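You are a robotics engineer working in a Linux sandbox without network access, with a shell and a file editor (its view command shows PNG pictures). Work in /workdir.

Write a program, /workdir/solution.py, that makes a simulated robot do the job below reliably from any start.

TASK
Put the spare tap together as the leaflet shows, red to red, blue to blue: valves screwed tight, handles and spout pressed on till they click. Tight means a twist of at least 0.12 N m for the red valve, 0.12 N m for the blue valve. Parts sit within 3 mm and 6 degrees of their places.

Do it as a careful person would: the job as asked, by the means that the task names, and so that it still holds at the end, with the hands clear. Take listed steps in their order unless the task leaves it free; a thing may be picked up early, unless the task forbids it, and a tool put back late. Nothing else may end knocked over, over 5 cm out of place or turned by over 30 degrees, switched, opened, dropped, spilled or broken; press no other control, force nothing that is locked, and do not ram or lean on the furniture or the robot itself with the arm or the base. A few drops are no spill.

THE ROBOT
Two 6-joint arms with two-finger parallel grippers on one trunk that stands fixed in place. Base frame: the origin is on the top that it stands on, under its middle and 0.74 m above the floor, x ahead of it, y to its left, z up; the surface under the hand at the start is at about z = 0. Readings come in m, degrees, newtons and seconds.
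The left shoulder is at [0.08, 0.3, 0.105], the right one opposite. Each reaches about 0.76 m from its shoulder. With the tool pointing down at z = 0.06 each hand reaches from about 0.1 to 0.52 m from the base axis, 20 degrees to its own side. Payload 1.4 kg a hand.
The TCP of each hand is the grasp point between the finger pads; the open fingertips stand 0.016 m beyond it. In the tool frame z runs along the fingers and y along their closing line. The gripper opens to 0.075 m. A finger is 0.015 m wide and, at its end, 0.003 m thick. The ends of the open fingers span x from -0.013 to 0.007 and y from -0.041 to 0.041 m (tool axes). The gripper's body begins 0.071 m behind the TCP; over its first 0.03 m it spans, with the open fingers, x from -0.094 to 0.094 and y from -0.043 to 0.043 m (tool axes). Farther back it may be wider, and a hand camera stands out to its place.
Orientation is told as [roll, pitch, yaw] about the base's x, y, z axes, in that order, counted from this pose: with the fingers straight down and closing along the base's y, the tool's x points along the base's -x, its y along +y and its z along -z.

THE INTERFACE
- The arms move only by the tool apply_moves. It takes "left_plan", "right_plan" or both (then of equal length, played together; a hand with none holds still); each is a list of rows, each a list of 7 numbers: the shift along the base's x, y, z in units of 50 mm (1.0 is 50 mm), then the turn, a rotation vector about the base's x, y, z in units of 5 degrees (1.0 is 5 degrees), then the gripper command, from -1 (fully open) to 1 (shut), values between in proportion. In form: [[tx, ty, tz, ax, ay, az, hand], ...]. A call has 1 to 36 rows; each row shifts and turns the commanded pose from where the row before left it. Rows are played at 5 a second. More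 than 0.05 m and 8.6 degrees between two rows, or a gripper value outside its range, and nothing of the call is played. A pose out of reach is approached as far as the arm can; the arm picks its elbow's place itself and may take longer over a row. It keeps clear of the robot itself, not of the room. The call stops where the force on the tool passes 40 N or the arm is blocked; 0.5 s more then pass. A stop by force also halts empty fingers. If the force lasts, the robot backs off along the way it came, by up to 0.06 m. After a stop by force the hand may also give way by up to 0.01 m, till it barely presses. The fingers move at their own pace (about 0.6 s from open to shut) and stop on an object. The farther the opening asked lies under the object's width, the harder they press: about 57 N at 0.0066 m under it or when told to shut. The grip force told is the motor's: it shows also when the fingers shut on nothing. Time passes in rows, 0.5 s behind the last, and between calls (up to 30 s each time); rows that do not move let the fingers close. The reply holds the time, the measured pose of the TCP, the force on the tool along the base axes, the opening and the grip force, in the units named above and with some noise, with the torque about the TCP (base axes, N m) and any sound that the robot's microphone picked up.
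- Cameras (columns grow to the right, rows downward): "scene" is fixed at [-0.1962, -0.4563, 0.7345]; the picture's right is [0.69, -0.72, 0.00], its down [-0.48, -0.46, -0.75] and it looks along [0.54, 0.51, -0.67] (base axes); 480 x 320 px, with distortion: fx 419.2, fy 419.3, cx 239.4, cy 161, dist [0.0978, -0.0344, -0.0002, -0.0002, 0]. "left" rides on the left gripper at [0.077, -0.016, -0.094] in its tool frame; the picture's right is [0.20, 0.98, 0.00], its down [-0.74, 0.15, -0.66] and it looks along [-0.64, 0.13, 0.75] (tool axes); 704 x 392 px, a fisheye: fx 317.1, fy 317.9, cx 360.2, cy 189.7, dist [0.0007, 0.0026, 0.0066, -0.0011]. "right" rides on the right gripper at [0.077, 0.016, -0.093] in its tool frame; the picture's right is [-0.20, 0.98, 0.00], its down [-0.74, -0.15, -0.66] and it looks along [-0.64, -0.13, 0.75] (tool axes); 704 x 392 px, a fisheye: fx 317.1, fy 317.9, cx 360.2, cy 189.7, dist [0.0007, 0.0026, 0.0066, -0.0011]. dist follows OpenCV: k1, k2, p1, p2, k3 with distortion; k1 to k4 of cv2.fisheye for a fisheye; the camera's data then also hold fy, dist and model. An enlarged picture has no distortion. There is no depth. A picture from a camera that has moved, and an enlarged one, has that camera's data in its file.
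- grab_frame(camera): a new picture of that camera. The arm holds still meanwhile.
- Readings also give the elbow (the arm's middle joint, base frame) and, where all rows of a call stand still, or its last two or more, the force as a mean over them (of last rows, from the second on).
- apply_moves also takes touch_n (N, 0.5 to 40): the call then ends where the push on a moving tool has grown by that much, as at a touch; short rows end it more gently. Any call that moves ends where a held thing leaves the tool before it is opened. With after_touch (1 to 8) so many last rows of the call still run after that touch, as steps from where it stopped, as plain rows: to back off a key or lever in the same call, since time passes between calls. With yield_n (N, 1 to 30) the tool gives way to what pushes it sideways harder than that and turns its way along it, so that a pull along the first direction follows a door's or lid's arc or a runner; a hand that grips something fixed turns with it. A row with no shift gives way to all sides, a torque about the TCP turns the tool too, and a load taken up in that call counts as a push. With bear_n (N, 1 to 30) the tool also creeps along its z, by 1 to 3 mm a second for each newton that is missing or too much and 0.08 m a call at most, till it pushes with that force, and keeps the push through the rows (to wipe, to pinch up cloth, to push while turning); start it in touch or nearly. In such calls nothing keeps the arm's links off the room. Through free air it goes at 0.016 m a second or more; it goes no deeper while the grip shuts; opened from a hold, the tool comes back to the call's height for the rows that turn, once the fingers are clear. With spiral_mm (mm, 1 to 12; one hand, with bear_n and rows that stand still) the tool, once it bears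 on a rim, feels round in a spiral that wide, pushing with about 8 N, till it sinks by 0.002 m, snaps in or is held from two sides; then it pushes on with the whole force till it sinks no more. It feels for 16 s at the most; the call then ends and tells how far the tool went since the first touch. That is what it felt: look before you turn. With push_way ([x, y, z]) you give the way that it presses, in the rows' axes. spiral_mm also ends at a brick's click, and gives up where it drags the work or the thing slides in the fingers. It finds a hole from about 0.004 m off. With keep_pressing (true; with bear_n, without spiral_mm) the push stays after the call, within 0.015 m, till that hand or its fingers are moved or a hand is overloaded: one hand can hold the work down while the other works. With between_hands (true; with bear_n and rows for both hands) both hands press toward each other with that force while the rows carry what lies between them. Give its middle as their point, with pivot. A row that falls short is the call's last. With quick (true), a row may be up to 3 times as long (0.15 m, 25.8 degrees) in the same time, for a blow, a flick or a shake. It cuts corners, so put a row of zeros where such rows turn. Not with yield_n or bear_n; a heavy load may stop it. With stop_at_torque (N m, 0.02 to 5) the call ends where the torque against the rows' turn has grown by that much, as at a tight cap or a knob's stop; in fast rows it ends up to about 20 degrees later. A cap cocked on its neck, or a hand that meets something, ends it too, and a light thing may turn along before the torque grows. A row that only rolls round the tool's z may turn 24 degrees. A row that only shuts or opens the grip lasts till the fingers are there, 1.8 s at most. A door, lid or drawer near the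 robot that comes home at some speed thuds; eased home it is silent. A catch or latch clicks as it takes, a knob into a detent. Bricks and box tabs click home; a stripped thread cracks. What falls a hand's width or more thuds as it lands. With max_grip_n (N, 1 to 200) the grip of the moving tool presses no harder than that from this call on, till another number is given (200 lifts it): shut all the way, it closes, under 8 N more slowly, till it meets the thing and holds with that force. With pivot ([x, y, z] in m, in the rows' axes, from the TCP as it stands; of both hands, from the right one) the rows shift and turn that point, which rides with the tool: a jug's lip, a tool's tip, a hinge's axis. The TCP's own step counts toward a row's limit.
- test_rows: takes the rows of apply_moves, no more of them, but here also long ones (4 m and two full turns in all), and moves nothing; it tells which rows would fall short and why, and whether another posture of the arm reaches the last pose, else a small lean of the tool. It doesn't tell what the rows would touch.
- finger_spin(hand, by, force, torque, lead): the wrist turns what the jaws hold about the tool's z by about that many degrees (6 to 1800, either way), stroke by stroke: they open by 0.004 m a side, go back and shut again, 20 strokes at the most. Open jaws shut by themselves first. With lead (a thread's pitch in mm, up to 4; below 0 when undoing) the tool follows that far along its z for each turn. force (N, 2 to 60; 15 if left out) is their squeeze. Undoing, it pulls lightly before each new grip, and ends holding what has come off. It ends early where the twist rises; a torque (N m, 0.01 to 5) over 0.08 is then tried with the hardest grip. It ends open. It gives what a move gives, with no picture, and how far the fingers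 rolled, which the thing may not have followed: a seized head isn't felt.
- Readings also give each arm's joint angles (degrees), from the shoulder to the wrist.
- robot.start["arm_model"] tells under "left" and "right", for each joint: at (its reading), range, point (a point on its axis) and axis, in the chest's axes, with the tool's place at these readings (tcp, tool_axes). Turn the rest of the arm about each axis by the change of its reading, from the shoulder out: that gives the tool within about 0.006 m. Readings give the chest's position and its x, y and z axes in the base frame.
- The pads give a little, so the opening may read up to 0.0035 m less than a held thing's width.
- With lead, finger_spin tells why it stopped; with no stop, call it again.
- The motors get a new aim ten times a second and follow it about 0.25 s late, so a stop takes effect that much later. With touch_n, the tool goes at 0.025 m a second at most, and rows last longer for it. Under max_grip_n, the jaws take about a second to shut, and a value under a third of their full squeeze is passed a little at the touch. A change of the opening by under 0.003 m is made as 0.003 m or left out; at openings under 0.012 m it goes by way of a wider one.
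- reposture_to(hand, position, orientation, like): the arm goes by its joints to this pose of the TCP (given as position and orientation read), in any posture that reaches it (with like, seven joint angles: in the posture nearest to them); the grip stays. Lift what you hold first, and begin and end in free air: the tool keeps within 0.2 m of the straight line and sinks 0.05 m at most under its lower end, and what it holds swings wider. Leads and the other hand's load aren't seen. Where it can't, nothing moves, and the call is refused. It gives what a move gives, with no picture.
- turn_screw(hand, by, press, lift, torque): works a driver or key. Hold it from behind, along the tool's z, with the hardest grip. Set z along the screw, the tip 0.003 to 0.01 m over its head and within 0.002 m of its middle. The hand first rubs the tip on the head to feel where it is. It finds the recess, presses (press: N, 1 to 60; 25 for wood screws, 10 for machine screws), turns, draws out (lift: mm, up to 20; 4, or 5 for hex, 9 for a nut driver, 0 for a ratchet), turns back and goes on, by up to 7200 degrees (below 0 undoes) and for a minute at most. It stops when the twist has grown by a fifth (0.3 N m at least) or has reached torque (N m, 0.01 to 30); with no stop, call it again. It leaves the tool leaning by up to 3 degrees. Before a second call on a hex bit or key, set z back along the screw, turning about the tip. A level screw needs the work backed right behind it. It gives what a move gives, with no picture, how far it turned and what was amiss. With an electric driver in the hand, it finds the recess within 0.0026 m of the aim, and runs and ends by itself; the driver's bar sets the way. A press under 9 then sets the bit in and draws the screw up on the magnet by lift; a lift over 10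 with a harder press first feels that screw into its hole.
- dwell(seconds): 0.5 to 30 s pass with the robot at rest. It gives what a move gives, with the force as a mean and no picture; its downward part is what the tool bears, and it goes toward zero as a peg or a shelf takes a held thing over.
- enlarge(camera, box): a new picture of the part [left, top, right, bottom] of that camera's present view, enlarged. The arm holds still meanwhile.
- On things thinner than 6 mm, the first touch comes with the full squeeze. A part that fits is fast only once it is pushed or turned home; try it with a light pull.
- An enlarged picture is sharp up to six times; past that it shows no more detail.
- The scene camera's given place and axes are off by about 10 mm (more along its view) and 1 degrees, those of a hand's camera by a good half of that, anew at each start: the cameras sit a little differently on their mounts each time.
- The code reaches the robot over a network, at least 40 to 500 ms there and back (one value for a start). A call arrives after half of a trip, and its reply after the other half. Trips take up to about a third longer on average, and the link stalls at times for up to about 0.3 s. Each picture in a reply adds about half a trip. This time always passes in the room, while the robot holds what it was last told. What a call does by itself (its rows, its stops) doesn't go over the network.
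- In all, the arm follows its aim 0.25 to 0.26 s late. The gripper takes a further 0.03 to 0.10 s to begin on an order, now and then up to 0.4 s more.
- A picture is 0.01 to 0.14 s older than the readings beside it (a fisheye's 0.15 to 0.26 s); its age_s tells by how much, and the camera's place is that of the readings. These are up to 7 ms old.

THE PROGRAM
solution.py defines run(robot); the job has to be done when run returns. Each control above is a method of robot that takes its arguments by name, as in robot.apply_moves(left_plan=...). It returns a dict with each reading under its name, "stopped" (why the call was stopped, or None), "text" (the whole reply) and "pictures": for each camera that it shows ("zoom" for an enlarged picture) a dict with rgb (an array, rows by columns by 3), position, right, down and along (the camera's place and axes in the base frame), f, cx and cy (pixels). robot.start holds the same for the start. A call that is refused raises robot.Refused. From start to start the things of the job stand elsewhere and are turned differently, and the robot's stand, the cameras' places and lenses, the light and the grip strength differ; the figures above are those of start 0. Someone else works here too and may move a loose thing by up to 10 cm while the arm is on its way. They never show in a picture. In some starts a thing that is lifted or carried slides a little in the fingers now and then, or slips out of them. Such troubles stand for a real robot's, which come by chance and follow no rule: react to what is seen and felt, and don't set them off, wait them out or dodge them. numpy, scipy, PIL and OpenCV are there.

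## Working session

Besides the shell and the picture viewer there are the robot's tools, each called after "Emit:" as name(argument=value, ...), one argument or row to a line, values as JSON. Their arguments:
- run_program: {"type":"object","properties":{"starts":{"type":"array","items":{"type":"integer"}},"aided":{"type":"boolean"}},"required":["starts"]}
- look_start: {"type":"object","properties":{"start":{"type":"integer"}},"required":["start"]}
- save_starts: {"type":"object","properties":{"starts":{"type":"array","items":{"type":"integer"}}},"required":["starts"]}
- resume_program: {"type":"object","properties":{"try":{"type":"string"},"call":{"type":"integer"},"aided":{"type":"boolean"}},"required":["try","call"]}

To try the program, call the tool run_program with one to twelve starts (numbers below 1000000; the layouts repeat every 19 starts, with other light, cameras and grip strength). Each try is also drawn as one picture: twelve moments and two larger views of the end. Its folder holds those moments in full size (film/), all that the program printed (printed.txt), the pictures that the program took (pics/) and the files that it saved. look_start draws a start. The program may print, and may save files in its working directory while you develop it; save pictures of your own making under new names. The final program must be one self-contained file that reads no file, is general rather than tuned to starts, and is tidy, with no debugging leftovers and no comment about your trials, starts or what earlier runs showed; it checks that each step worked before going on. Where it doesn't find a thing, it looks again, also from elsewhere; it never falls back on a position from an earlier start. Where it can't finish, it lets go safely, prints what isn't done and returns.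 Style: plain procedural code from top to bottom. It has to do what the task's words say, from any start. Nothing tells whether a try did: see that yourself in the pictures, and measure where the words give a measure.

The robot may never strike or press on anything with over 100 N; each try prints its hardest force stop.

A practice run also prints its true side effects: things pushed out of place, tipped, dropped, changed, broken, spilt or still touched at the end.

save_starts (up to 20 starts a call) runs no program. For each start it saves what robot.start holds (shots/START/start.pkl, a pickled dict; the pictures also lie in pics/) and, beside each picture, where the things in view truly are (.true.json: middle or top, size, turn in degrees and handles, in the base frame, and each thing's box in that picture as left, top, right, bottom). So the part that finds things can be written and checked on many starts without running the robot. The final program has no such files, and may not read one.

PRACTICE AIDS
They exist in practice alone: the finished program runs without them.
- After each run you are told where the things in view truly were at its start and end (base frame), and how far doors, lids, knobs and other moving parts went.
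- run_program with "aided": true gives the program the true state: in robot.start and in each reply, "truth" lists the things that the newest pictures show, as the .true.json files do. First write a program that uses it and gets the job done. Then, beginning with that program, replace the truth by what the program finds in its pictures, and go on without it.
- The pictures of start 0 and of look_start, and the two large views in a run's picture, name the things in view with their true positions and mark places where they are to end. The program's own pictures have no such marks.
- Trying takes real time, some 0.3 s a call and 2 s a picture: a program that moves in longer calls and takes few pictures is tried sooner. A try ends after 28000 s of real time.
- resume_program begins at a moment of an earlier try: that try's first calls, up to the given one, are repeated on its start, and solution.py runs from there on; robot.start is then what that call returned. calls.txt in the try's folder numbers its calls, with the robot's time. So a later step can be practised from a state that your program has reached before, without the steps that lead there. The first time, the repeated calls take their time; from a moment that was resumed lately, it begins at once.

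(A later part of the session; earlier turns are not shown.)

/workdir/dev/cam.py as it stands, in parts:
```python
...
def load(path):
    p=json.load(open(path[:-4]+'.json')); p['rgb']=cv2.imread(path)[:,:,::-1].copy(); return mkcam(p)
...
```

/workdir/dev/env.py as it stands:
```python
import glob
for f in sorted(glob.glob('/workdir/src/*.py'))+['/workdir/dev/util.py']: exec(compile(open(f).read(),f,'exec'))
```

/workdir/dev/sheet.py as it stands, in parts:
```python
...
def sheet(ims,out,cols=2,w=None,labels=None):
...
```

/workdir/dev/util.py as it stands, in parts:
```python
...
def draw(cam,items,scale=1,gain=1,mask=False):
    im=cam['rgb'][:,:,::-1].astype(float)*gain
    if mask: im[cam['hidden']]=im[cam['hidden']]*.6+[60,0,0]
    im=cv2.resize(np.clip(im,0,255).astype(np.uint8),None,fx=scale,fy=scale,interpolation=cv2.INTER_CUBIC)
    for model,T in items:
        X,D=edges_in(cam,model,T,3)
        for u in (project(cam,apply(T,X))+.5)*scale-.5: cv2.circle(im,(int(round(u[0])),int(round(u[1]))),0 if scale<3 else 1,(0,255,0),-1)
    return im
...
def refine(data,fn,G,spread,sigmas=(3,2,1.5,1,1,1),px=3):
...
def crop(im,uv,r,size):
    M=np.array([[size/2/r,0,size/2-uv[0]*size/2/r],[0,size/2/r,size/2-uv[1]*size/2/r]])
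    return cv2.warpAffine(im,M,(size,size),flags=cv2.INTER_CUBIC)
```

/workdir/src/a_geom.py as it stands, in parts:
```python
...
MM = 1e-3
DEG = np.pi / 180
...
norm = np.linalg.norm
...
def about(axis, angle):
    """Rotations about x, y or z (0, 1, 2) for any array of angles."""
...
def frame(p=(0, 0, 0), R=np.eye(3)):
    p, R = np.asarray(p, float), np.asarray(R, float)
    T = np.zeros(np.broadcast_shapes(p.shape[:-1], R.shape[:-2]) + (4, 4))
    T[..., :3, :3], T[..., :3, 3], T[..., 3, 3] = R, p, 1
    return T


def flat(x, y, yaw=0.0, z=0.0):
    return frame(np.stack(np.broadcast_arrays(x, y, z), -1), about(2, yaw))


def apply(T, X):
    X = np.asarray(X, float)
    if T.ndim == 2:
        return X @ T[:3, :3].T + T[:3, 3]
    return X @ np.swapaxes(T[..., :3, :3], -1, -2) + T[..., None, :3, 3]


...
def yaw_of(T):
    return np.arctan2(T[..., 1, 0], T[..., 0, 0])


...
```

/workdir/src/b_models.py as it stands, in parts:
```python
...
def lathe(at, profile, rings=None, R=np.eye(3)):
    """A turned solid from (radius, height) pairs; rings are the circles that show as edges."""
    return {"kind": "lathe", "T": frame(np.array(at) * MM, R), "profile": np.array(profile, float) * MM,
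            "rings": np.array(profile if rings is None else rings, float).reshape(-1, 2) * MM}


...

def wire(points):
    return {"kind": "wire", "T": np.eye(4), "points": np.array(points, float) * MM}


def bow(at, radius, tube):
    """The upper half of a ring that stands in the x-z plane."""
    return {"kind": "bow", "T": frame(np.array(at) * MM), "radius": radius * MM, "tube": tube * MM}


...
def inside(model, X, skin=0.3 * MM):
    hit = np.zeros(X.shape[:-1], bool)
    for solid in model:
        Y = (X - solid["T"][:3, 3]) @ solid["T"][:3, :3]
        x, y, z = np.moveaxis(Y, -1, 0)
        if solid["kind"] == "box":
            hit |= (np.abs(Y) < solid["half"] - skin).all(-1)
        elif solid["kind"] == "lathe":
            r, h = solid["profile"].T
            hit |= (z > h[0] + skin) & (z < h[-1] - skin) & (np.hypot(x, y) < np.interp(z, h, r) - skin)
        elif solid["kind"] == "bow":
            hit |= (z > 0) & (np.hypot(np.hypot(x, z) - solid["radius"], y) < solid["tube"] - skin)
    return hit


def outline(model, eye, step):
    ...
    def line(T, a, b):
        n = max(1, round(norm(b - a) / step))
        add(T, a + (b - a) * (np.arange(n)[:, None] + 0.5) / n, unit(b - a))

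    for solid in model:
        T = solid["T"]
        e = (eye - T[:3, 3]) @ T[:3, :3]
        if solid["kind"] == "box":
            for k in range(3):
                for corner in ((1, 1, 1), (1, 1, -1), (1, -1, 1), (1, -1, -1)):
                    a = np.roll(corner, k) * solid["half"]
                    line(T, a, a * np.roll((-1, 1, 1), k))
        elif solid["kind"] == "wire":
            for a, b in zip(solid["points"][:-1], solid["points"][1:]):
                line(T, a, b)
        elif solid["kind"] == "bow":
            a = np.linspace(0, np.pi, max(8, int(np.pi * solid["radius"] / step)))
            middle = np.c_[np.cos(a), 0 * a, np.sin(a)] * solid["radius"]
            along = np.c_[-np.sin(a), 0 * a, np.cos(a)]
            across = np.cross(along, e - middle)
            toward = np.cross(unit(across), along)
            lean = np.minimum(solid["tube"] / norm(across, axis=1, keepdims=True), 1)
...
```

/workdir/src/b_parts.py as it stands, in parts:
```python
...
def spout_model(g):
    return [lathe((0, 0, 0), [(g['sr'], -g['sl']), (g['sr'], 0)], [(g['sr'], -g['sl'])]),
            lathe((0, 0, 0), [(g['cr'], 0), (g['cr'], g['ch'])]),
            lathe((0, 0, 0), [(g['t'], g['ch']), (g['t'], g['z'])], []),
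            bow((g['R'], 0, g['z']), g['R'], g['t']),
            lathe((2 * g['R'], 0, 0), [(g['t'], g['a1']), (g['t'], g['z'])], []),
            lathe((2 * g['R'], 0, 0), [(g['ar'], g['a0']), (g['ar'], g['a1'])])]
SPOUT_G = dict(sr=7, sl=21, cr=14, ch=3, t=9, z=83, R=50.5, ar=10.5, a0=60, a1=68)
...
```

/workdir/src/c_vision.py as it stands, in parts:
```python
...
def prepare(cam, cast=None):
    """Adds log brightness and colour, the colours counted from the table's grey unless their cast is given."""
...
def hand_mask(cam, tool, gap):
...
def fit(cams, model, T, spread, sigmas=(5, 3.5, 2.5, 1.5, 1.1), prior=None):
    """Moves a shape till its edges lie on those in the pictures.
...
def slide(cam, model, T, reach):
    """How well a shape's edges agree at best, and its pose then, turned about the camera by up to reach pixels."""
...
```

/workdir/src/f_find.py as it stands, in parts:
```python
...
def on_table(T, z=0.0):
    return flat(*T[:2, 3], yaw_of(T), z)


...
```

View /workdir/v/s.png

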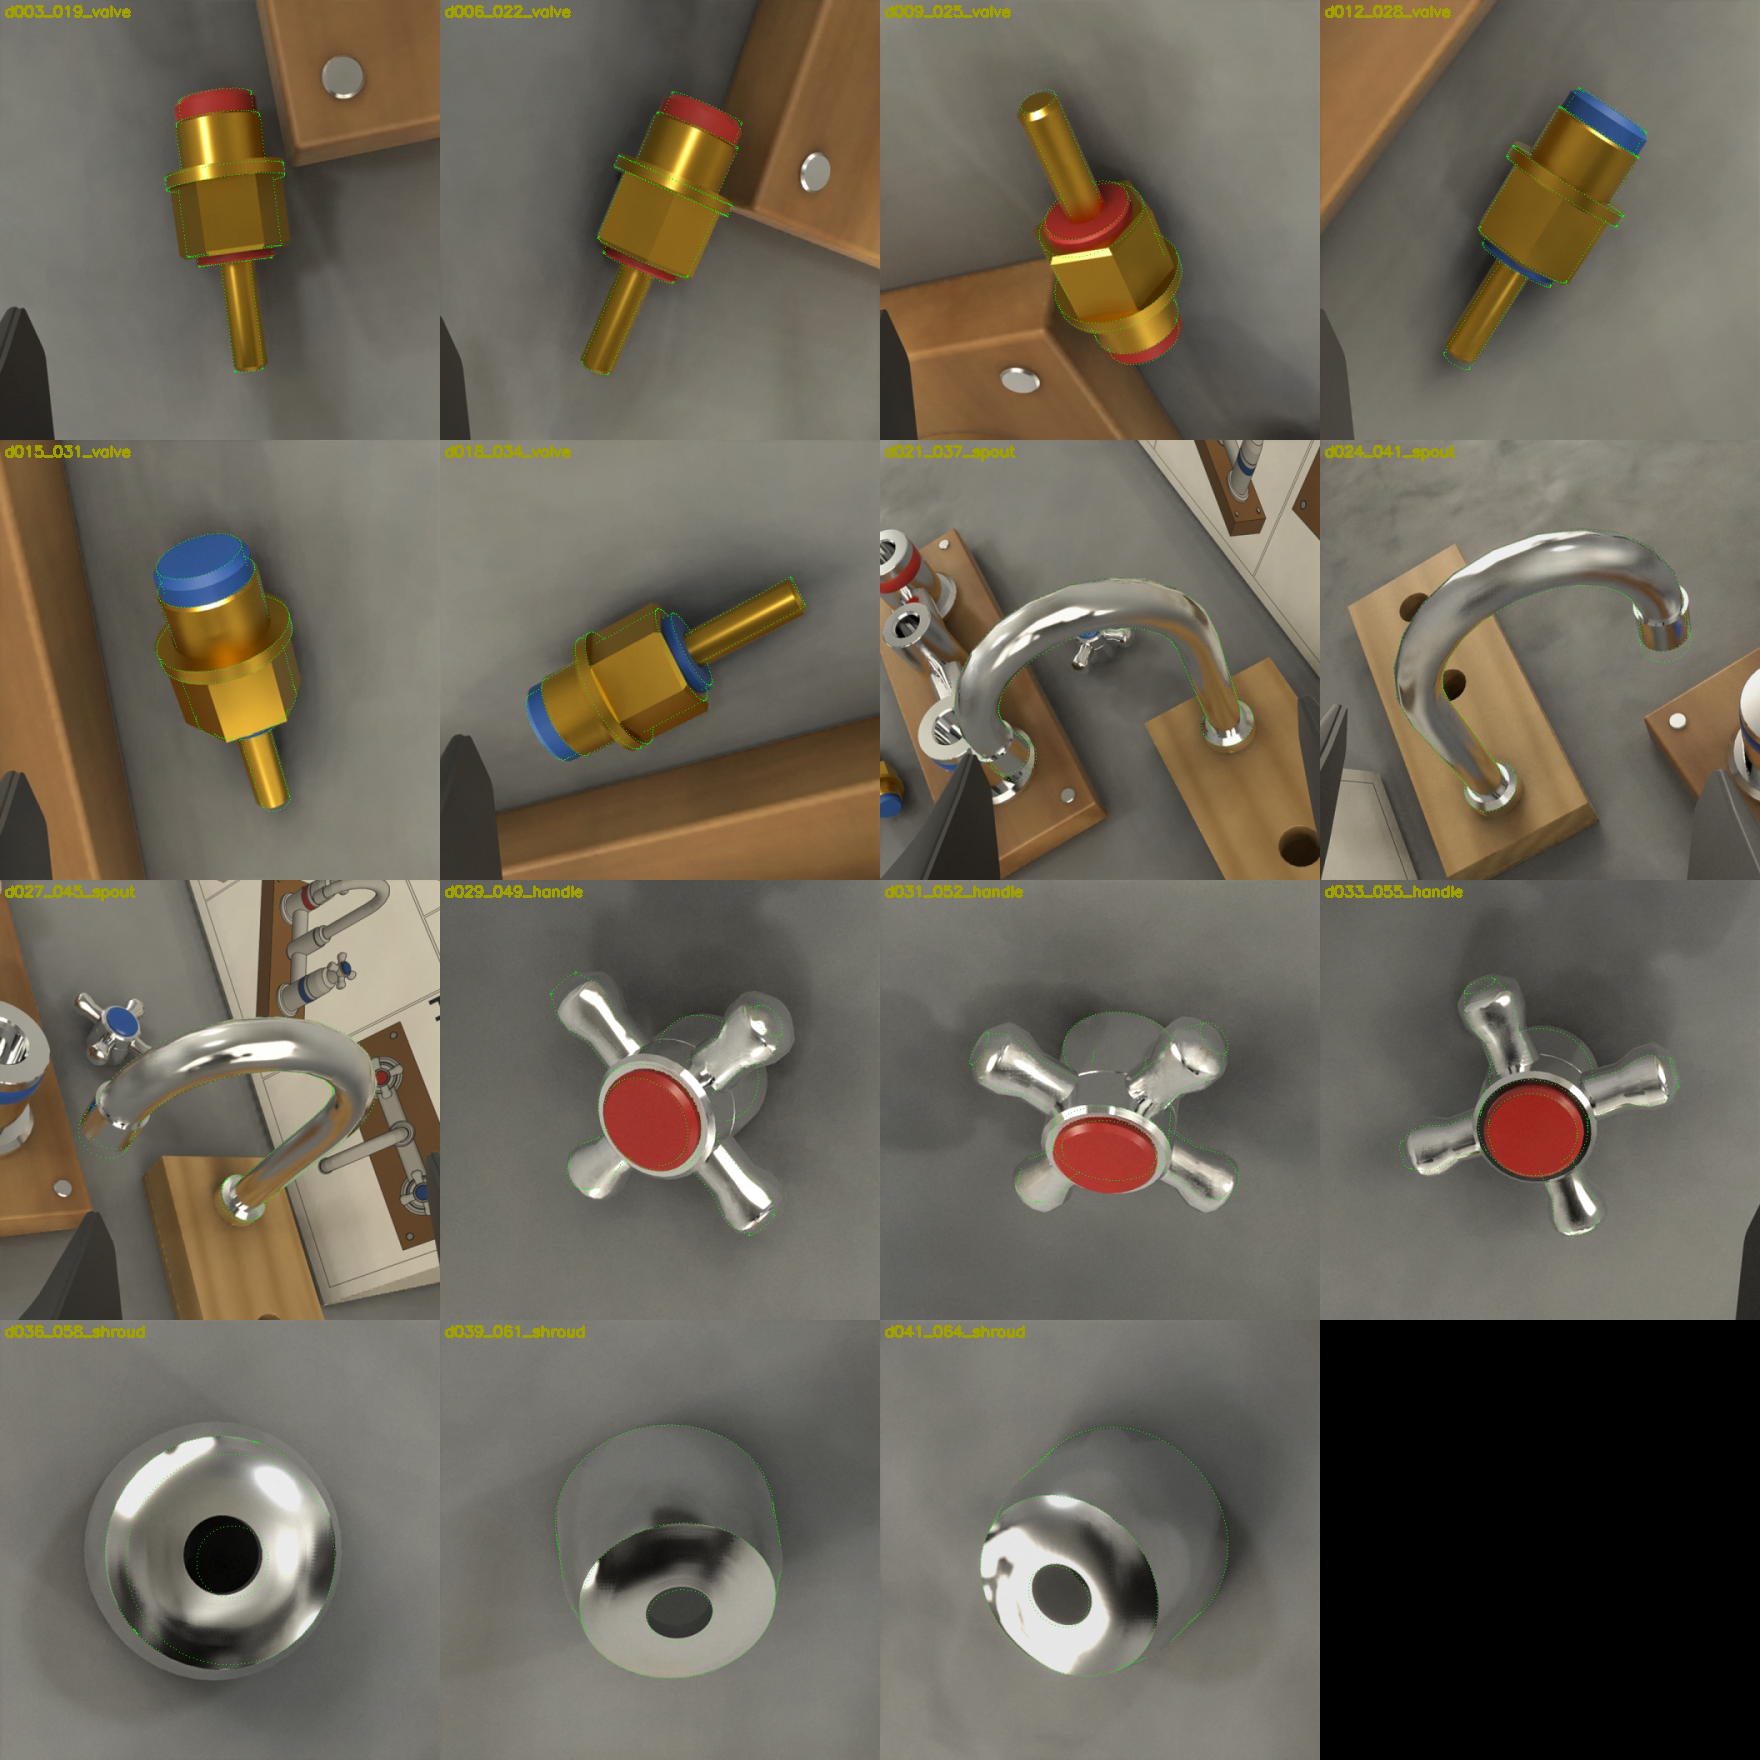

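```bash
cd /workdir && python3 - <<'E'
import re
s=open('src/b_models.py').read()
s=s.replace('''def wire(points):''','''def hexagon(apothem, bottom, top):
    return {"kind": "hexagon", "T": frame([0, 0, (bottom + top) / 2 * MM]), "apothem": apothem * MM, "half": (top - bottom) / 2 * MM}


def wire(points):''')
s=s.replace('''        elif solid["kind"] == "bow":
            hit |=''','''        elif solid["kind"] == "hexagon":
            hit |= (np.abs(z) < solid["half"] - skin) & (np.maximum(np.abs(y), 0.866 * np.abs(x) + np.abs(y) / 2) < solid["apothem"] - skin)
        elif solid["kind"] == "bow":
            hit |=''')
s=s.replace('''        elif solid["kind"] == "wire":
            for a, b in zip(solid["points"][:-1], solid["points"][1:]):''','''        elif solid["kind"] == "hexagon":
            corners = about(2, np.arange(7) * 60 * DEG) @ [solid["apothem"] / 0.866, 0, solid["half"]]
            for a, b in zip(corners[:-1], corners[1:]):
                line(T, a, b)
                line(T, a, a * [1, 1, -1])
        elif solid["kind"] == "wire":
            for a, b in zip(solid["points"][:-1], solid["points"][1:]):''')
open('src/b_models.py','w').write(s)
E
cat > dev/t20.py <<'E'
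exec(open('/workdir/dev/env.py').read())
job,fits=pickle.load(open('runs/011_start7/dev.pkl','rb'))
for f in fits:
    c=f['cam']; prepare(c,c['cast']); c['hidden']=c['blind']|hand_mask(c,c['tool'],c['gap'])
def vm(g):
    return [lathe((0,0,0),[(g['rn'],0),(g['r0'],g['zn']),(g['r0'],g['z0'])],[(g['rn'],0),(g['r0'],g['zn'])]),
            lathe((0,0,0),[(g['r1'],g['z0']),(g['r1'],g['z1'])],[(g['r1'],g['z0'])]),
            lathe((0,0,0),[(g['r2'],g['z1']),(g['r2'],g['z2'])]),
            hexagon(g['r3'],g['z2'],g['z3']),
            lathe((0,0,0),[(g['r4'],g['z3']),(g['r4'],g['z4'])],[(g['r4'],g['z3']),(g['r4'],g['z4'])]),
            lathe((0,0,0),[(g['r5'],g['z4']),(g['r5'],g['z5'])],[(g['r5'],g['z5'])])]
G=dict(rn=8,zn=1.5,r0=9,z0=5,r1=9.3,z1=16.5,r2=13.5,z2=19,r3=10.8,z3=34.5,r4=8.5,z4=36.5,r5=3.5,z5=62)
data=[]
for f in fits:
    if f['name']=='valve' and not f['cam']['fisheye']:
        c=f['cam']; m=vm(G)
        r=[fit([c],m,f['T']@flat(0,0,a*DEG),[.003]*3+[3*DEG]*2+[8*DEG]) for a in range(0,60,10)]
        print([round(x[1],2) for x in r]); T=max(r,key=lambda x:x[1])[0]
        data.append(dict(c=c,g=dict(T=T,T0=T,spread=np.r_[[.004]*3,[3*DEG]*3])))
sp={k:1.5 for k in G}; sp['z5']=.01
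G=refine(data,vm,G,sp,(4,3,2,1.5,1.2,1.2))
for d in data:
    T=d['g']['T']; print('axis tilt',np.degrees(np.arcsin(T[2,2])).round(1),'flange z',apply(T,[0,0,.018])*1e3,'roll',(np.degrees(np.arctan2(T[2,1],T[2,0]))%60).round(1), 'dist',norm(d['c']['T'][:3,3]-T[:3,3]))
sheet([draw(d['c'],[(vm(G),d['g']['T'])]) for d in data],'v/s.png',3)
E
python3 dev/t20.py; cat shots/7/pics/*scene*true.json | head -c 2500
```

```text
[np.float64(0.61), np.float64(0.65), np.float64(0.65), np.float64(0.65), np.float64(0.65), np.float64(0.61)]
[np.float64(0.42), np.float64(0.47), np.float64(0.47), np.float64(0.46), np.float64(0.46), np.float64(0.42)]
[np.float64(0.43), np.float64(0.43), np.float64(0.52), np.float64(0.53), np.float64(0.53), np.float64(0.42)]
[np.float64(0.54), np.float64(0.54), np.float64(0.48), np.float64(0.48), np.float64(0.45), np.float64(0.53)]
[np.float64(0.57), np.float64(0.56), np.float64(0.57), np.float64(0.46), np.float64(0.56), np.float64(0.57)]
[np.float64(0.49), np.float64(0.5), np.float64(0.45), np.float64(0.44), np.float64(0.49), np.float64(0.49)]
quality 0.7 dict(rn=7.71, zn=1.56, r0=9.24, z0=5.14, r1=9.53, z1=16.13, r2=13.45, z2=19.21, r3=11.02, z3=35.20, r4=8.96, z4=37.28, r5=3.79, z5=62.00)
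unsure {}
axis tilt -3.2 flange z [ 221.4  -152.23   12.05] roll 30.2 dist 0.19632948533444386
axis tilt -6.0 flange z [ 222.51 -151.1    11.51] roll 28.6 dist 0.1940302327431121
axis tilt -1.9 flange z [ 221.88 -151.06   12.84] roll 30.3 dist 0.2079918843070698
axis tilt -9.0 flange z [200.84 -56.7   11.29] roll 58.6 dist 0.1886169492756745
axis tilt -9.2 flange z [202.16 -55.43  12.49] roll 59.7 dist 0.17533422493520878
axis tilt -9.1 flange z [202.24 -56.35  11.59] roll 59.6 dist 0.20003769007741018
{"time_s": 0.0, "things": [{"name": "valve shroud", "centre": [0.154, 0.21, 0.014], "size": [0.039, 0.039, 0.027], "yaw": -95.0, "tilt": 0, "foot_top_z": [0.0, 0.027], "box": [195, 162, 207, 175]}, {"name": "valve shroud", "centre": [0.222, 0.313, 0.014], "size": [0.039, 0.039, 0.027], "yaw": 171.0, "tilt": 0, "foot_top_z": [0.0, 0.027], "box": [196, 137, 207, 149]}, {"name": "red valve", "centre": [0.229, -0.169, 0.013], "size": [0.027, 0.027, 0.062], "yaw": -93.0, "tilt": 93, "foot_top_z": [-0.002, 0.028], "box": [281, 223, 293, 236]}, {"name": "red cross handle", "centre": [0.564, 0.314, 0.014], "size": [0.057, 0.057, 0.027], "yaw": 150.0, "tilt": 0, "foot_top_z": [0.0, 0.027], "box": [267, 101, 282, 113]}, {"name": "blue valve", "centre": [0.209, -0.047, 0.011], "size": [0.027, 0.027, 0.062], "yaw": 172.0, "tilt": 99, "foot_top_z": [-0.012, 0.034], "box": [252, 204, 268, 217]}, {"name": "blue cross handle", "centre": [0.383, -0.042, 0.014], "size": [0.057, 0.057, 0.027], "yaw": 135.0, "tilt": 0, "foot_top_z": [0.0, 0.027], "box": [291, 175, 308, 190]}, {"name": "swan spout", "centre": [0.368, -0.153, 0.089], "size": [0.028, 0.125, 0.166], "yaw": -97.0, "tilt": 2, "foot_top_z": [0.003, 0.174], "box": [334, 176, 341, 185]}, {"name": "valve holder", "centre": [0.415, -0.23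, 0.014], "size": [0.2, 0.08, 0.027], "yaw": -93.0, "tilt": 0, "foot_top_z": [0.0, 0.027], "box": [334, 202, 384, 249]}, {"name": "filter spout", "centre": [0.387, 0.448, 0.085], "size": [0.018, 0.085, 0.159], "yaw": -30.0, "tilt": 3, "foot_top_z": [0.004, 0.167], "box": [215, 73, 220, 100]}, {"name": "spout holder", "centre": [0.36, 0.48, 0.013], "size": [0.07, 0.15, 0.025], "yaw": -90.0, "tilt": 0, "foot_top_z": [0.0, 0.025], "box": [188, 92, 229, 120]}, {"name": "hose connector", "centre": [0.32, 0.48, 0.036], "size": [0.019, 0.019, 0.05], "yaw": -90.0, "tilt": 0, "foot_top_z": [0.011, 0.061], "box": [197, 98, 202, 108]}, {"name": "flow knob", "centre": [0.23, 0.48, 0.011], "size": [0.028, 0.028, 0.021], "yaw": -90.0, "tilt": 0, "foot_top_z": [0.0, 0.021]}, {"name": "filter housing", "centre": [0.425, 0.585, 0.051], "size": [0.056, 0.056, 0.102], "yaw": -90.0, "tilt": 0, "foot_top_z": [0.0, 0.102], "box": [201, 64, 215, 93]}, {"name": "filter housing", "centre": [0.33, 0.585, 0.051], "size": [0.056, 0.056, 0.102], "yaw": -90.0, "tilt": 0, "foot_top_z": [0.0, 0.102]}, {"name": "tap leaflet", "centre": [0.583, -0.019, 0.133], "size": [0.42, 0.193, 0.265], "yaw": -92.0, "tilt": 0, "foot_
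```

View /workdir/v/s.png

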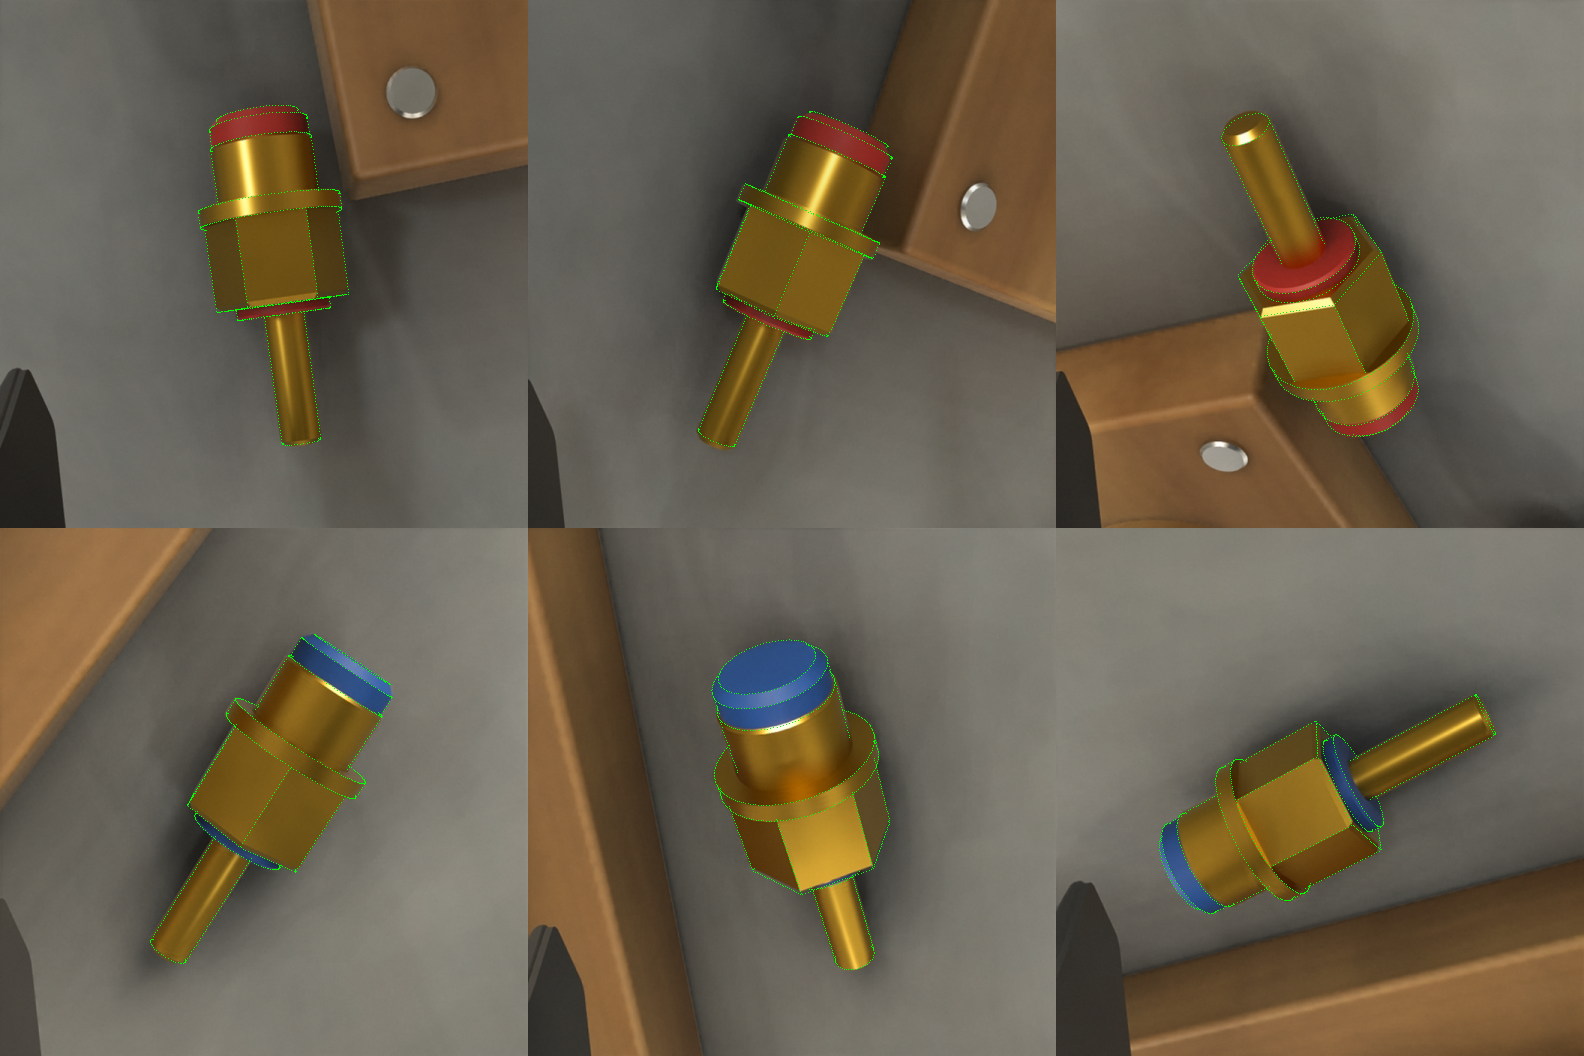

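```bash
cd /workdir && cat > dev/t21.py <<'E'
exec(open('/workdir/dev/env.py').read())
job,fits=pickle.load(open('runs/011_start7/dev.pkl','rb'))
for f in fits:
    c=f['cam']; prepare(c,c['cast']); c['hidden']=c['blind']|hand_mask(c,c['tool'],c['gap'])
ims=[]
def sm(g): return [lathe((0,0,0),[(g['r0'],0),(g['r1'],g['z1']),(g['hr'],g['h'])],[(g['r0'],0),(g['r1'],g['z1']),(g['hr'],g['h'])])]
def hm(g):
    m=[lathe((0,0,0),[(g['r0'],0),(g['r0'],g['z0'])],[(g['r0'],0),(g['r0'],g['z0'])]),
       lathe((0,0,0),[(g['r2'],g['z0']),(g['r2'],g['z2'])],[(g['r2'],g['z2'])]),
       lathe((0,0,0),[(g['r3'],g['z2']),(g['r3'],g['h'])],[(g['r3'],g['h'])])]
    for k in range(4):
        m.append(lathe((0,0,g['az']),[(g['a0'],10),(g['a1'],g['l1']),(g['a2'],g['l2']),(g['a3'],g['l3']),(g['a4'],28.5)],[],about(2,k*90*DEG)@about(1,90*DEG)))
    return m
for name,fn,G,fix in(('shroud',sm,dict(r0=19.5,r1=16.3,z1=23.5,hr=5.3,h=27),{'r0':.05,'h':.3}),
   ('handle',hm,dict(r0=11,z0=13,r2=10.3,z2=24.5,r3=8,h=26.5,az=19,a0=3.6,a1=4,l1=17,a2=5.4,l2=23,a3=4.5,l3=26.3,a4=2),{'h':.3})):
    data=[]
    for f in fits:
        if f['name']==name and not f['cam']['fisheye']:
            c=f['cam']; T=on_table(f['T']); 
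            T=fit([c],fn(G),slide(c,fn(G),T,16)[1],[.004]*3+[1*DEG]*2+[3*DEG],(9,7,5,3))[0]
            T0=frame(T[:3,3],about(2,yaw_of(T)))
            data.append(dict(c=c,g=dict(T=T,T0=T0,spread=np.r_[[.006]*3,[.7*DEG]*2,3*DEG])))
    sp={k:1.5 for k in G}; sp.update(fix)
    G=refine(data,fn,G,sp,(7,5,4,3,2,1.5,1.5))
    for d in data: print(d['g']['T'][:3,3]*1e3)
    ims+=[draw(d['c'],[(fn(G),d['g']['T'])]) for d in data]
G=dict(SPOUT_G); data=[]
for f in fits:
    if f['name']=='spout' and not f['cam']['fisheye']:
        c=f['cam']; c['hidden']=c['hidden']; T=f['T']; data.append(dict(c=c,g=dict(T=T,T0=T,spread=np.r_[[.004]*3,[1*DEG]*2,3*DEG])))
sp={k:2 for k in G}; sp['sr']=sp['sl']=.01
G=refine(data,spout_model,G,sp,(5,4,3,2,1.5,1.2))
for d in data: print(d['g']['T'][:3,3]*1e3,d['g']['T'][:3,2])
ims+=[draw(d['c'],[(spout_model(G),d['g']['T'])]) for d in data]
sheet(ims,'v/s.png',3)
E
python3 dev/t21.py
```

```text
quality 0.58 dict(r0=19.53, r1=16.18, z1=24.37, hr=5.39, h=26.38)
unsure {}
[139.16 213.67   4.03]
[137.01 213.69   3.25]
[136.13 213.56   3.83]
quality 0.58 dict(r0=11.81, z0=15.06, r2=10.73, z2=24.38, r3=8.36, h=26.37, az=18.14, a0=3.39, a1=3.20, l1=17.00, a2=4.79, l2=22.17, a3=4.55, l3=25.13, a4=0.49)
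unsure {'l2': 0.27, 'a4': 0.33}
[541.5  322.74  -4.05]
[545.99 323.86  -1.53]
[544.55 322.39  -3.11]
quality 0.64 dict(sr=7.00, sl=21.00, cr=14.58, ch=0.05, t=9.06, z=79.24, R=51.57, ar=10.54, a0=62.74, a1=62.81)
unsure {'z': 0.55, 'R': 0.3, 'a0': 0.51, 'a1': 0.51}
[ 412.28 -144.19   22.23] [-0.04  0.    1.  ]
[ 413.14 -157.68   22.31] [-0.03  0.01  1.  ]
[ 418.47 -147.38   27.04] [-0.04  0.01  1.  ]
```

View /workdir/v/s.png

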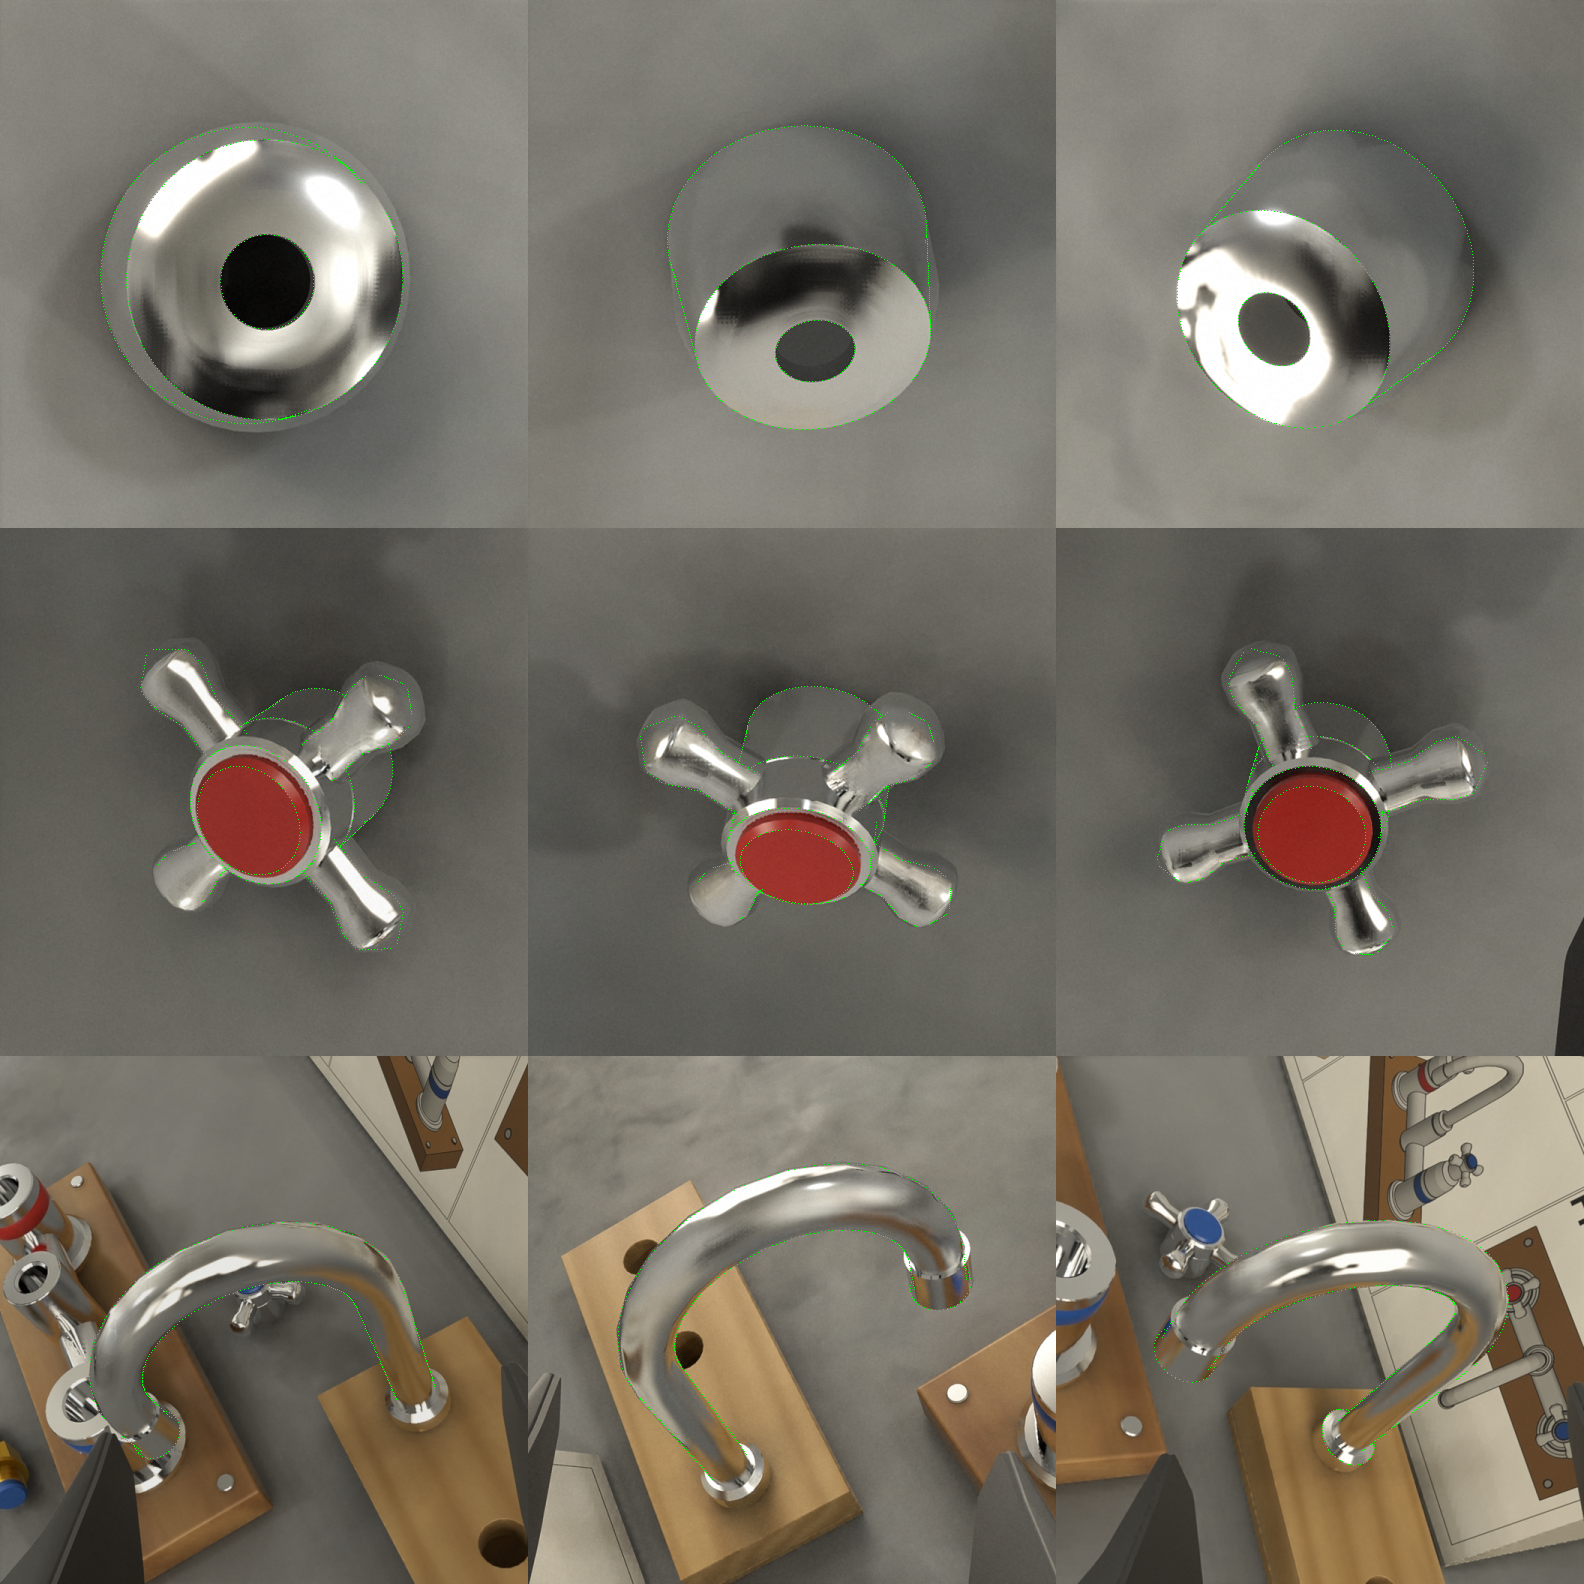

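```bash
cd /workdir && ls runs/011_start7/pics | grep zoom | grep png | tr '\n' ' ' && python3 - <<'E'
exec(open('/workdir/dev/env.py').read())
fs=sorted(glob.glob('runs/011_start7/pics/*zoom*.png'))
I=[cv2.imread(f) for f in fs]
k=704/528
ims=[crop(I[6],np.array([418,350])*k,70,520),crop(I[7],np.array([205,430])*k,70,520),crop(I[8],np.array([290,385])*k,70,520),
crop(I[6],np.array([150,370])*k,85,520),crop(I[7],np.array([410,210])*k,85,520),crop(I[8],np.array([135,285])*k,85,520)]
ims+=[np.clip((crop(I[j],np.array([352,352]),250,520).astype(float)-60)*3,0,255).astype(np.uint8) for j in (10,13,14)]
sheet(ims,'v/s.png',3)
E
```

```text
023_zoom.png 026_zoom.png 030_zoom.png 033_zoom.png 037_zoom.png 041_zoom.png 045_zoom.png 050_zoom.png 055_zoom.png 060_zoom.png 064_zoom.png 068_zoom.png 071_zoom.png 075_zoom.png 079_zoom.png 
```

View /workdir/v/s.png

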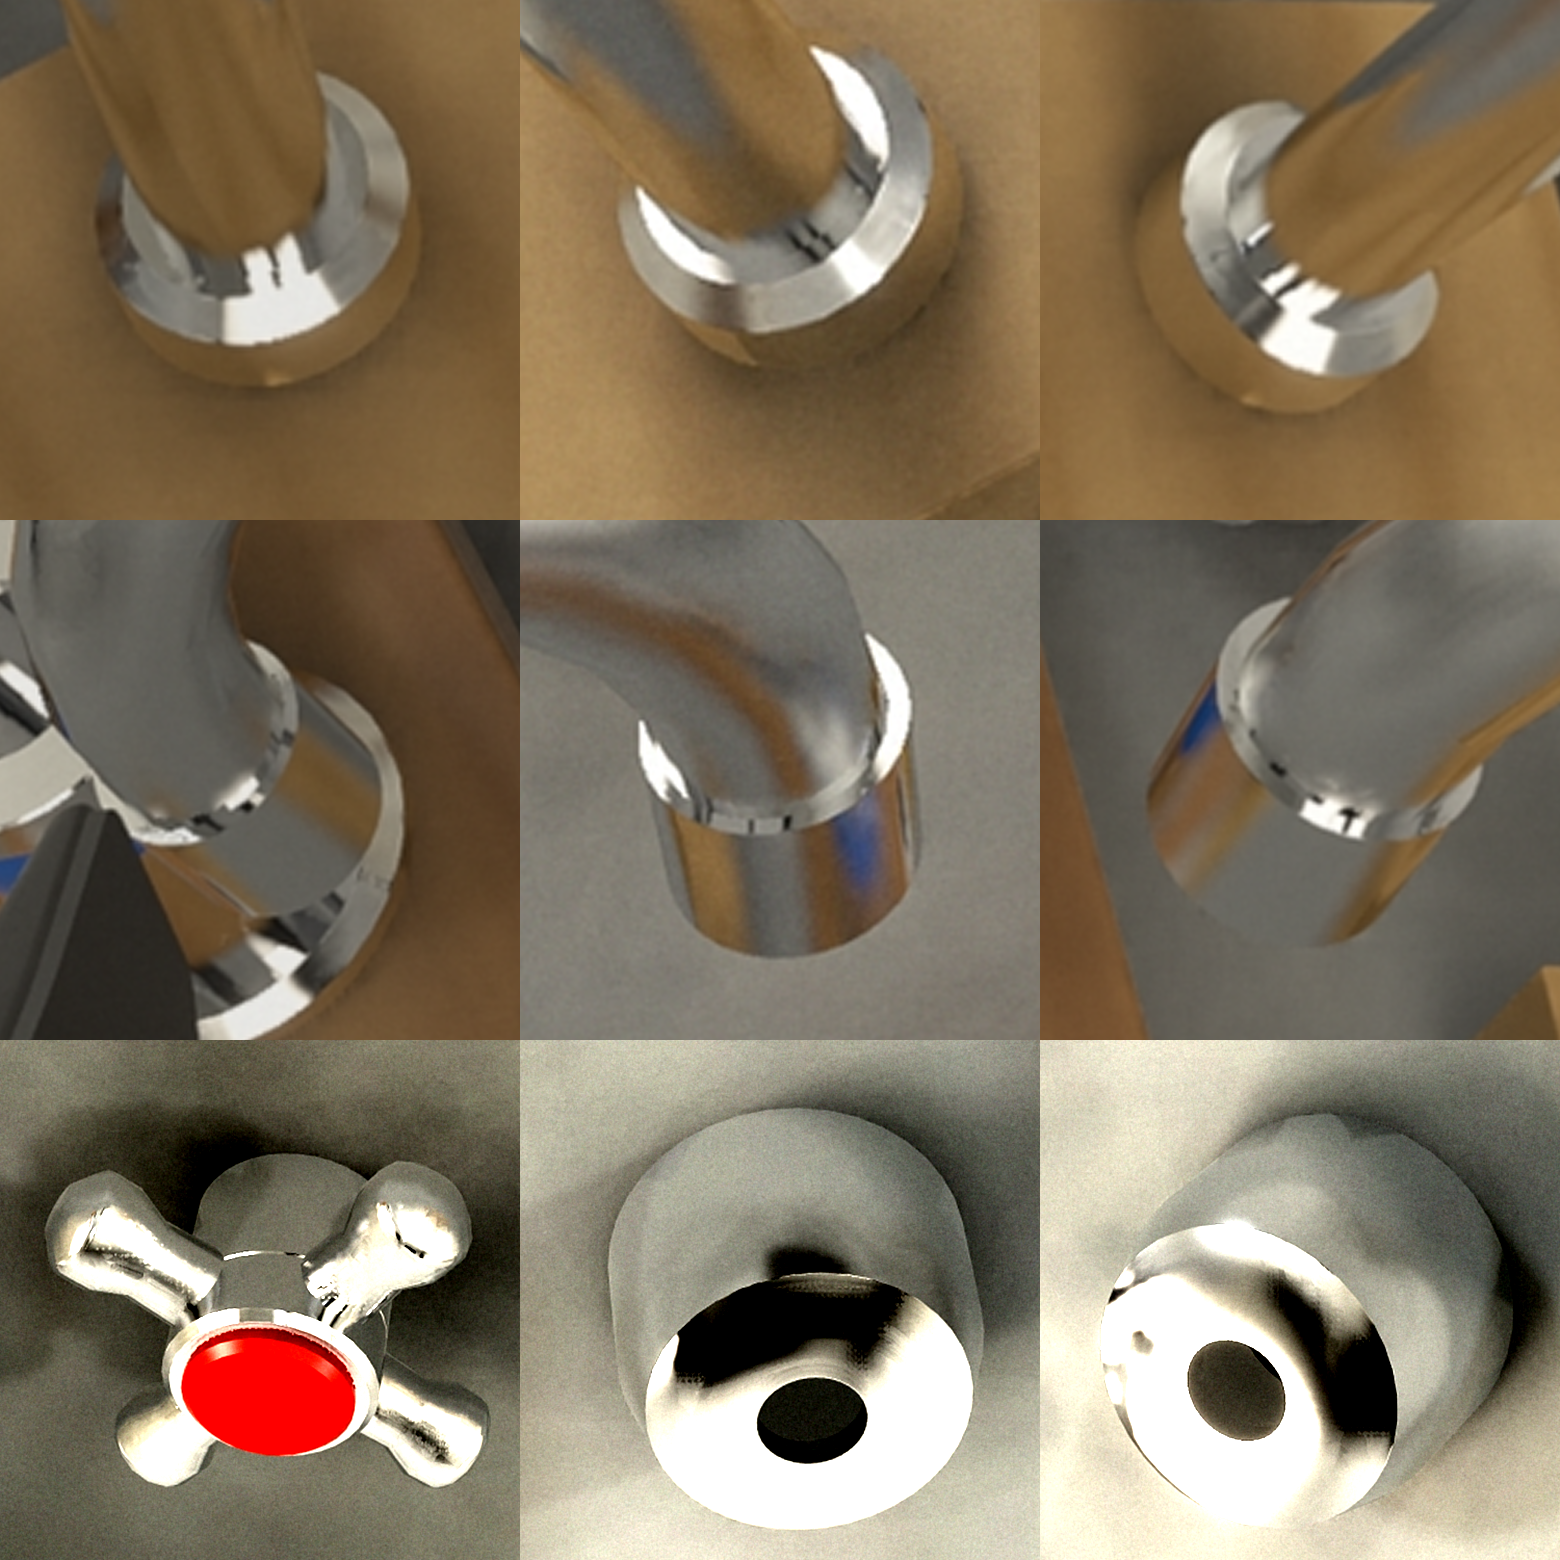

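```bash
cd /workdir && cat > dev/t21.py <<'E'
exec(open('/workdir/dev/env.py').read())
job,fits=pickle.load(open('runs/011_start7/dev.pkl','rb'))
for f in fits:
    c=f['cam']; prepare(c,c['cast']); c['hidden']=c['blind']|hand_mask(c,c['tool'],c['gap'])
ims=[]
def sm(g): return [lathe((0,0,0),[(g['r0'],0),(g['ra'],g['za']),(g['r1'],g['z1']),(g['hr'],g['h'])],[(g['r0'],0),(g['r1'],g['z1']),(g['hr'],g['h'])])]
def hm(g):
    m=[lathe((0,0,0),[(g['r0'],0),(g['r0'],g['z0'])],[(g['r0'],0),(g['r0'],g['z0'])]),
       lathe((0,0,0),[(g['r2'],g['z0']),(g['r2'],g['z2'])],[(g['r2'],g['z2'])]),
       lathe((0,0,0),[(g['r3'],g['z2']),(g['r3'],g['h'])],[(g['r3'],g['h'])])]
    for k in range(4):
        m.append(lathe((0,0,g['az']),[(g['a0'],10),(g['a1'],g['l1']),(g['a2'],g['l2']),(g['a3'],g['l3']),(g['a4'],28.5)],[],about(2,k*90*DEG)@about(1,90*DEG)))
    return m
for name,fn,G,fix in(('shroud',sm,dict(r0=19.5,ra=19,za=14,r1=16.2,z1=24.4,hr=5.4,h=26.7),{'r0':.05,'h':.3}),
   ('handle',hm,dict(r0=11.5,z0=14.5,r2=11,z2=24,r3=8.7,h=25.8,az=19,a0=3.8,a1=4,l1=17,a2=5.7,l2=23,a3=4.5,l3=26.3,a4=2),{'h':.3})):
    data=[]
    for f in fits:
        if f['name']==name and not f['cam']['fisheye']:
            c=f['cam']; T=on_table(f['T']); 
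            T=fit([c],fn(G),slide(c,fn(G),T,16)[1],[.004]*3+[1*DEG]*2+[3*DEG],(9,7,5,3))[0]
            T0=frame(T[:3,3],about(2,yaw_of(T)))
            data.append(dict(c=c,g=dict(T=T,T0=T0,spread=np.r_[[.006]*3,[.7*DEG]*2,3*DEG])))
    sp={k:1.5 for k in G}; sp.update(fix)
    G=refine(data,fn,G,sp,(4,3,2,1.5,1.5))
    for d in data: print(d['g']['T'][:3,3]*1e3)
    ims+=[draw(d['c'],[(fn(G),d['g']['T'])]) for d in data]
def spm(g):
    return [lathe((0, 0, 0), [(g['sr'], -g['sl']), (g['sr'], 0)], [(g['sr'], -g['sl'])]),
            lathe((0, 0, 0), [(g['cr'], 0), (g['cr'], g['ch']),(g['c2'],g['h2'])]),
            lathe((0, 0, 0), [(g['t'], g['h2']), (g['t'], g['z'])], []),
            bow((g['R'], 0, g['z']), g['R'], g['t']),
            lathe((2 * g['R'], 0, 0), [(g['t'], g['a1']), (g['t'], g['z'])], []),
            lathe((2 * g['R'], 0, 0), [(g['ar'], g['a0']), (g['ar'], g['a1'])])]
G=dict(sr=7,sl=21,cr=14,ch=6,c2=11.5,h2=8.5,t=9,z=82,R=50,ar=10.8,a0=62,a1=77); data=[]
for f in fits:
    if f['name']=='spout' and not f['cam']['fisheye']:
        c=f['cam']; c['screen']=[]; T=f['T']; data.append(dict(c=c,g=dict(T=T,T0=T,spread=np.r_[[.008]*3,[1*DEG]*2,3*DEG])))
sp={k:2 for k in G}; sp['sr']=sp['sl']=.01; sp['R']=.1
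G=refine(data,spm,G,sp,(8,6,5,4,3,2,1.5,1.2,1.2))
for d in data: print(d['g']['T'][:3,3]*1e3,d['g']['T'][:3,2])
ims+=[draw(d['c'],[(spm(G),d['g']['T'])]) for d in data]
sheet(ims,'v/s.png',3)
E
python3 dev/t21.py
```

```text
quality 0.56 dict(r0=19.51, ra=19.19, za=11.46, r1=16.23, z1=24.56, hr=5.40, h=26.56)
unsure {'za': 0.68}
[136.83 216.4  -13.29]
[137.28 213.68   2.67]
[136.12 213.32   3.28]
quality 0.57 dict(r0=11.80, z0=15.42, r2=11.57, z2=23.46, r3=9.18, h=25.51, az=18.18, a0=3.25, a1=3.69, l1=17.99, a2=5.08, l2=23.39, a3=4.58, l3=26.32, a4=2.00)
unsure {'l1': 0.33, 'l2': 0.28, 'a3': 0.3, 'l3': 1.47, 'a4': 1.5}
[541.44 322.65  -3.96]
[545.69 323.84  -1.05]
[543.09 325.49 -12.24]
quality 0.67 dict(sr=7.00, sl=21.00, cr=14.15, ch=0.10, c2=8.31, h2=6.12, t=8.81, z=76.78, R=50.05, ar=10.34, a0=61.05, a1=77.82)
unsure {'c2': 0.32, 'h2': 0.66, 'z': 0.49, 'a0': 0.47, 'a1': 0.51}
[ 410.99 -148.97   31.11] [-0.04  0.01  1.  ]
[ 411.74 -152.31   31.58] [-0.03  0.01  1.  ]
[ 411.91 -150.47   34.85] [-0.04  0.01  1.  ]
```

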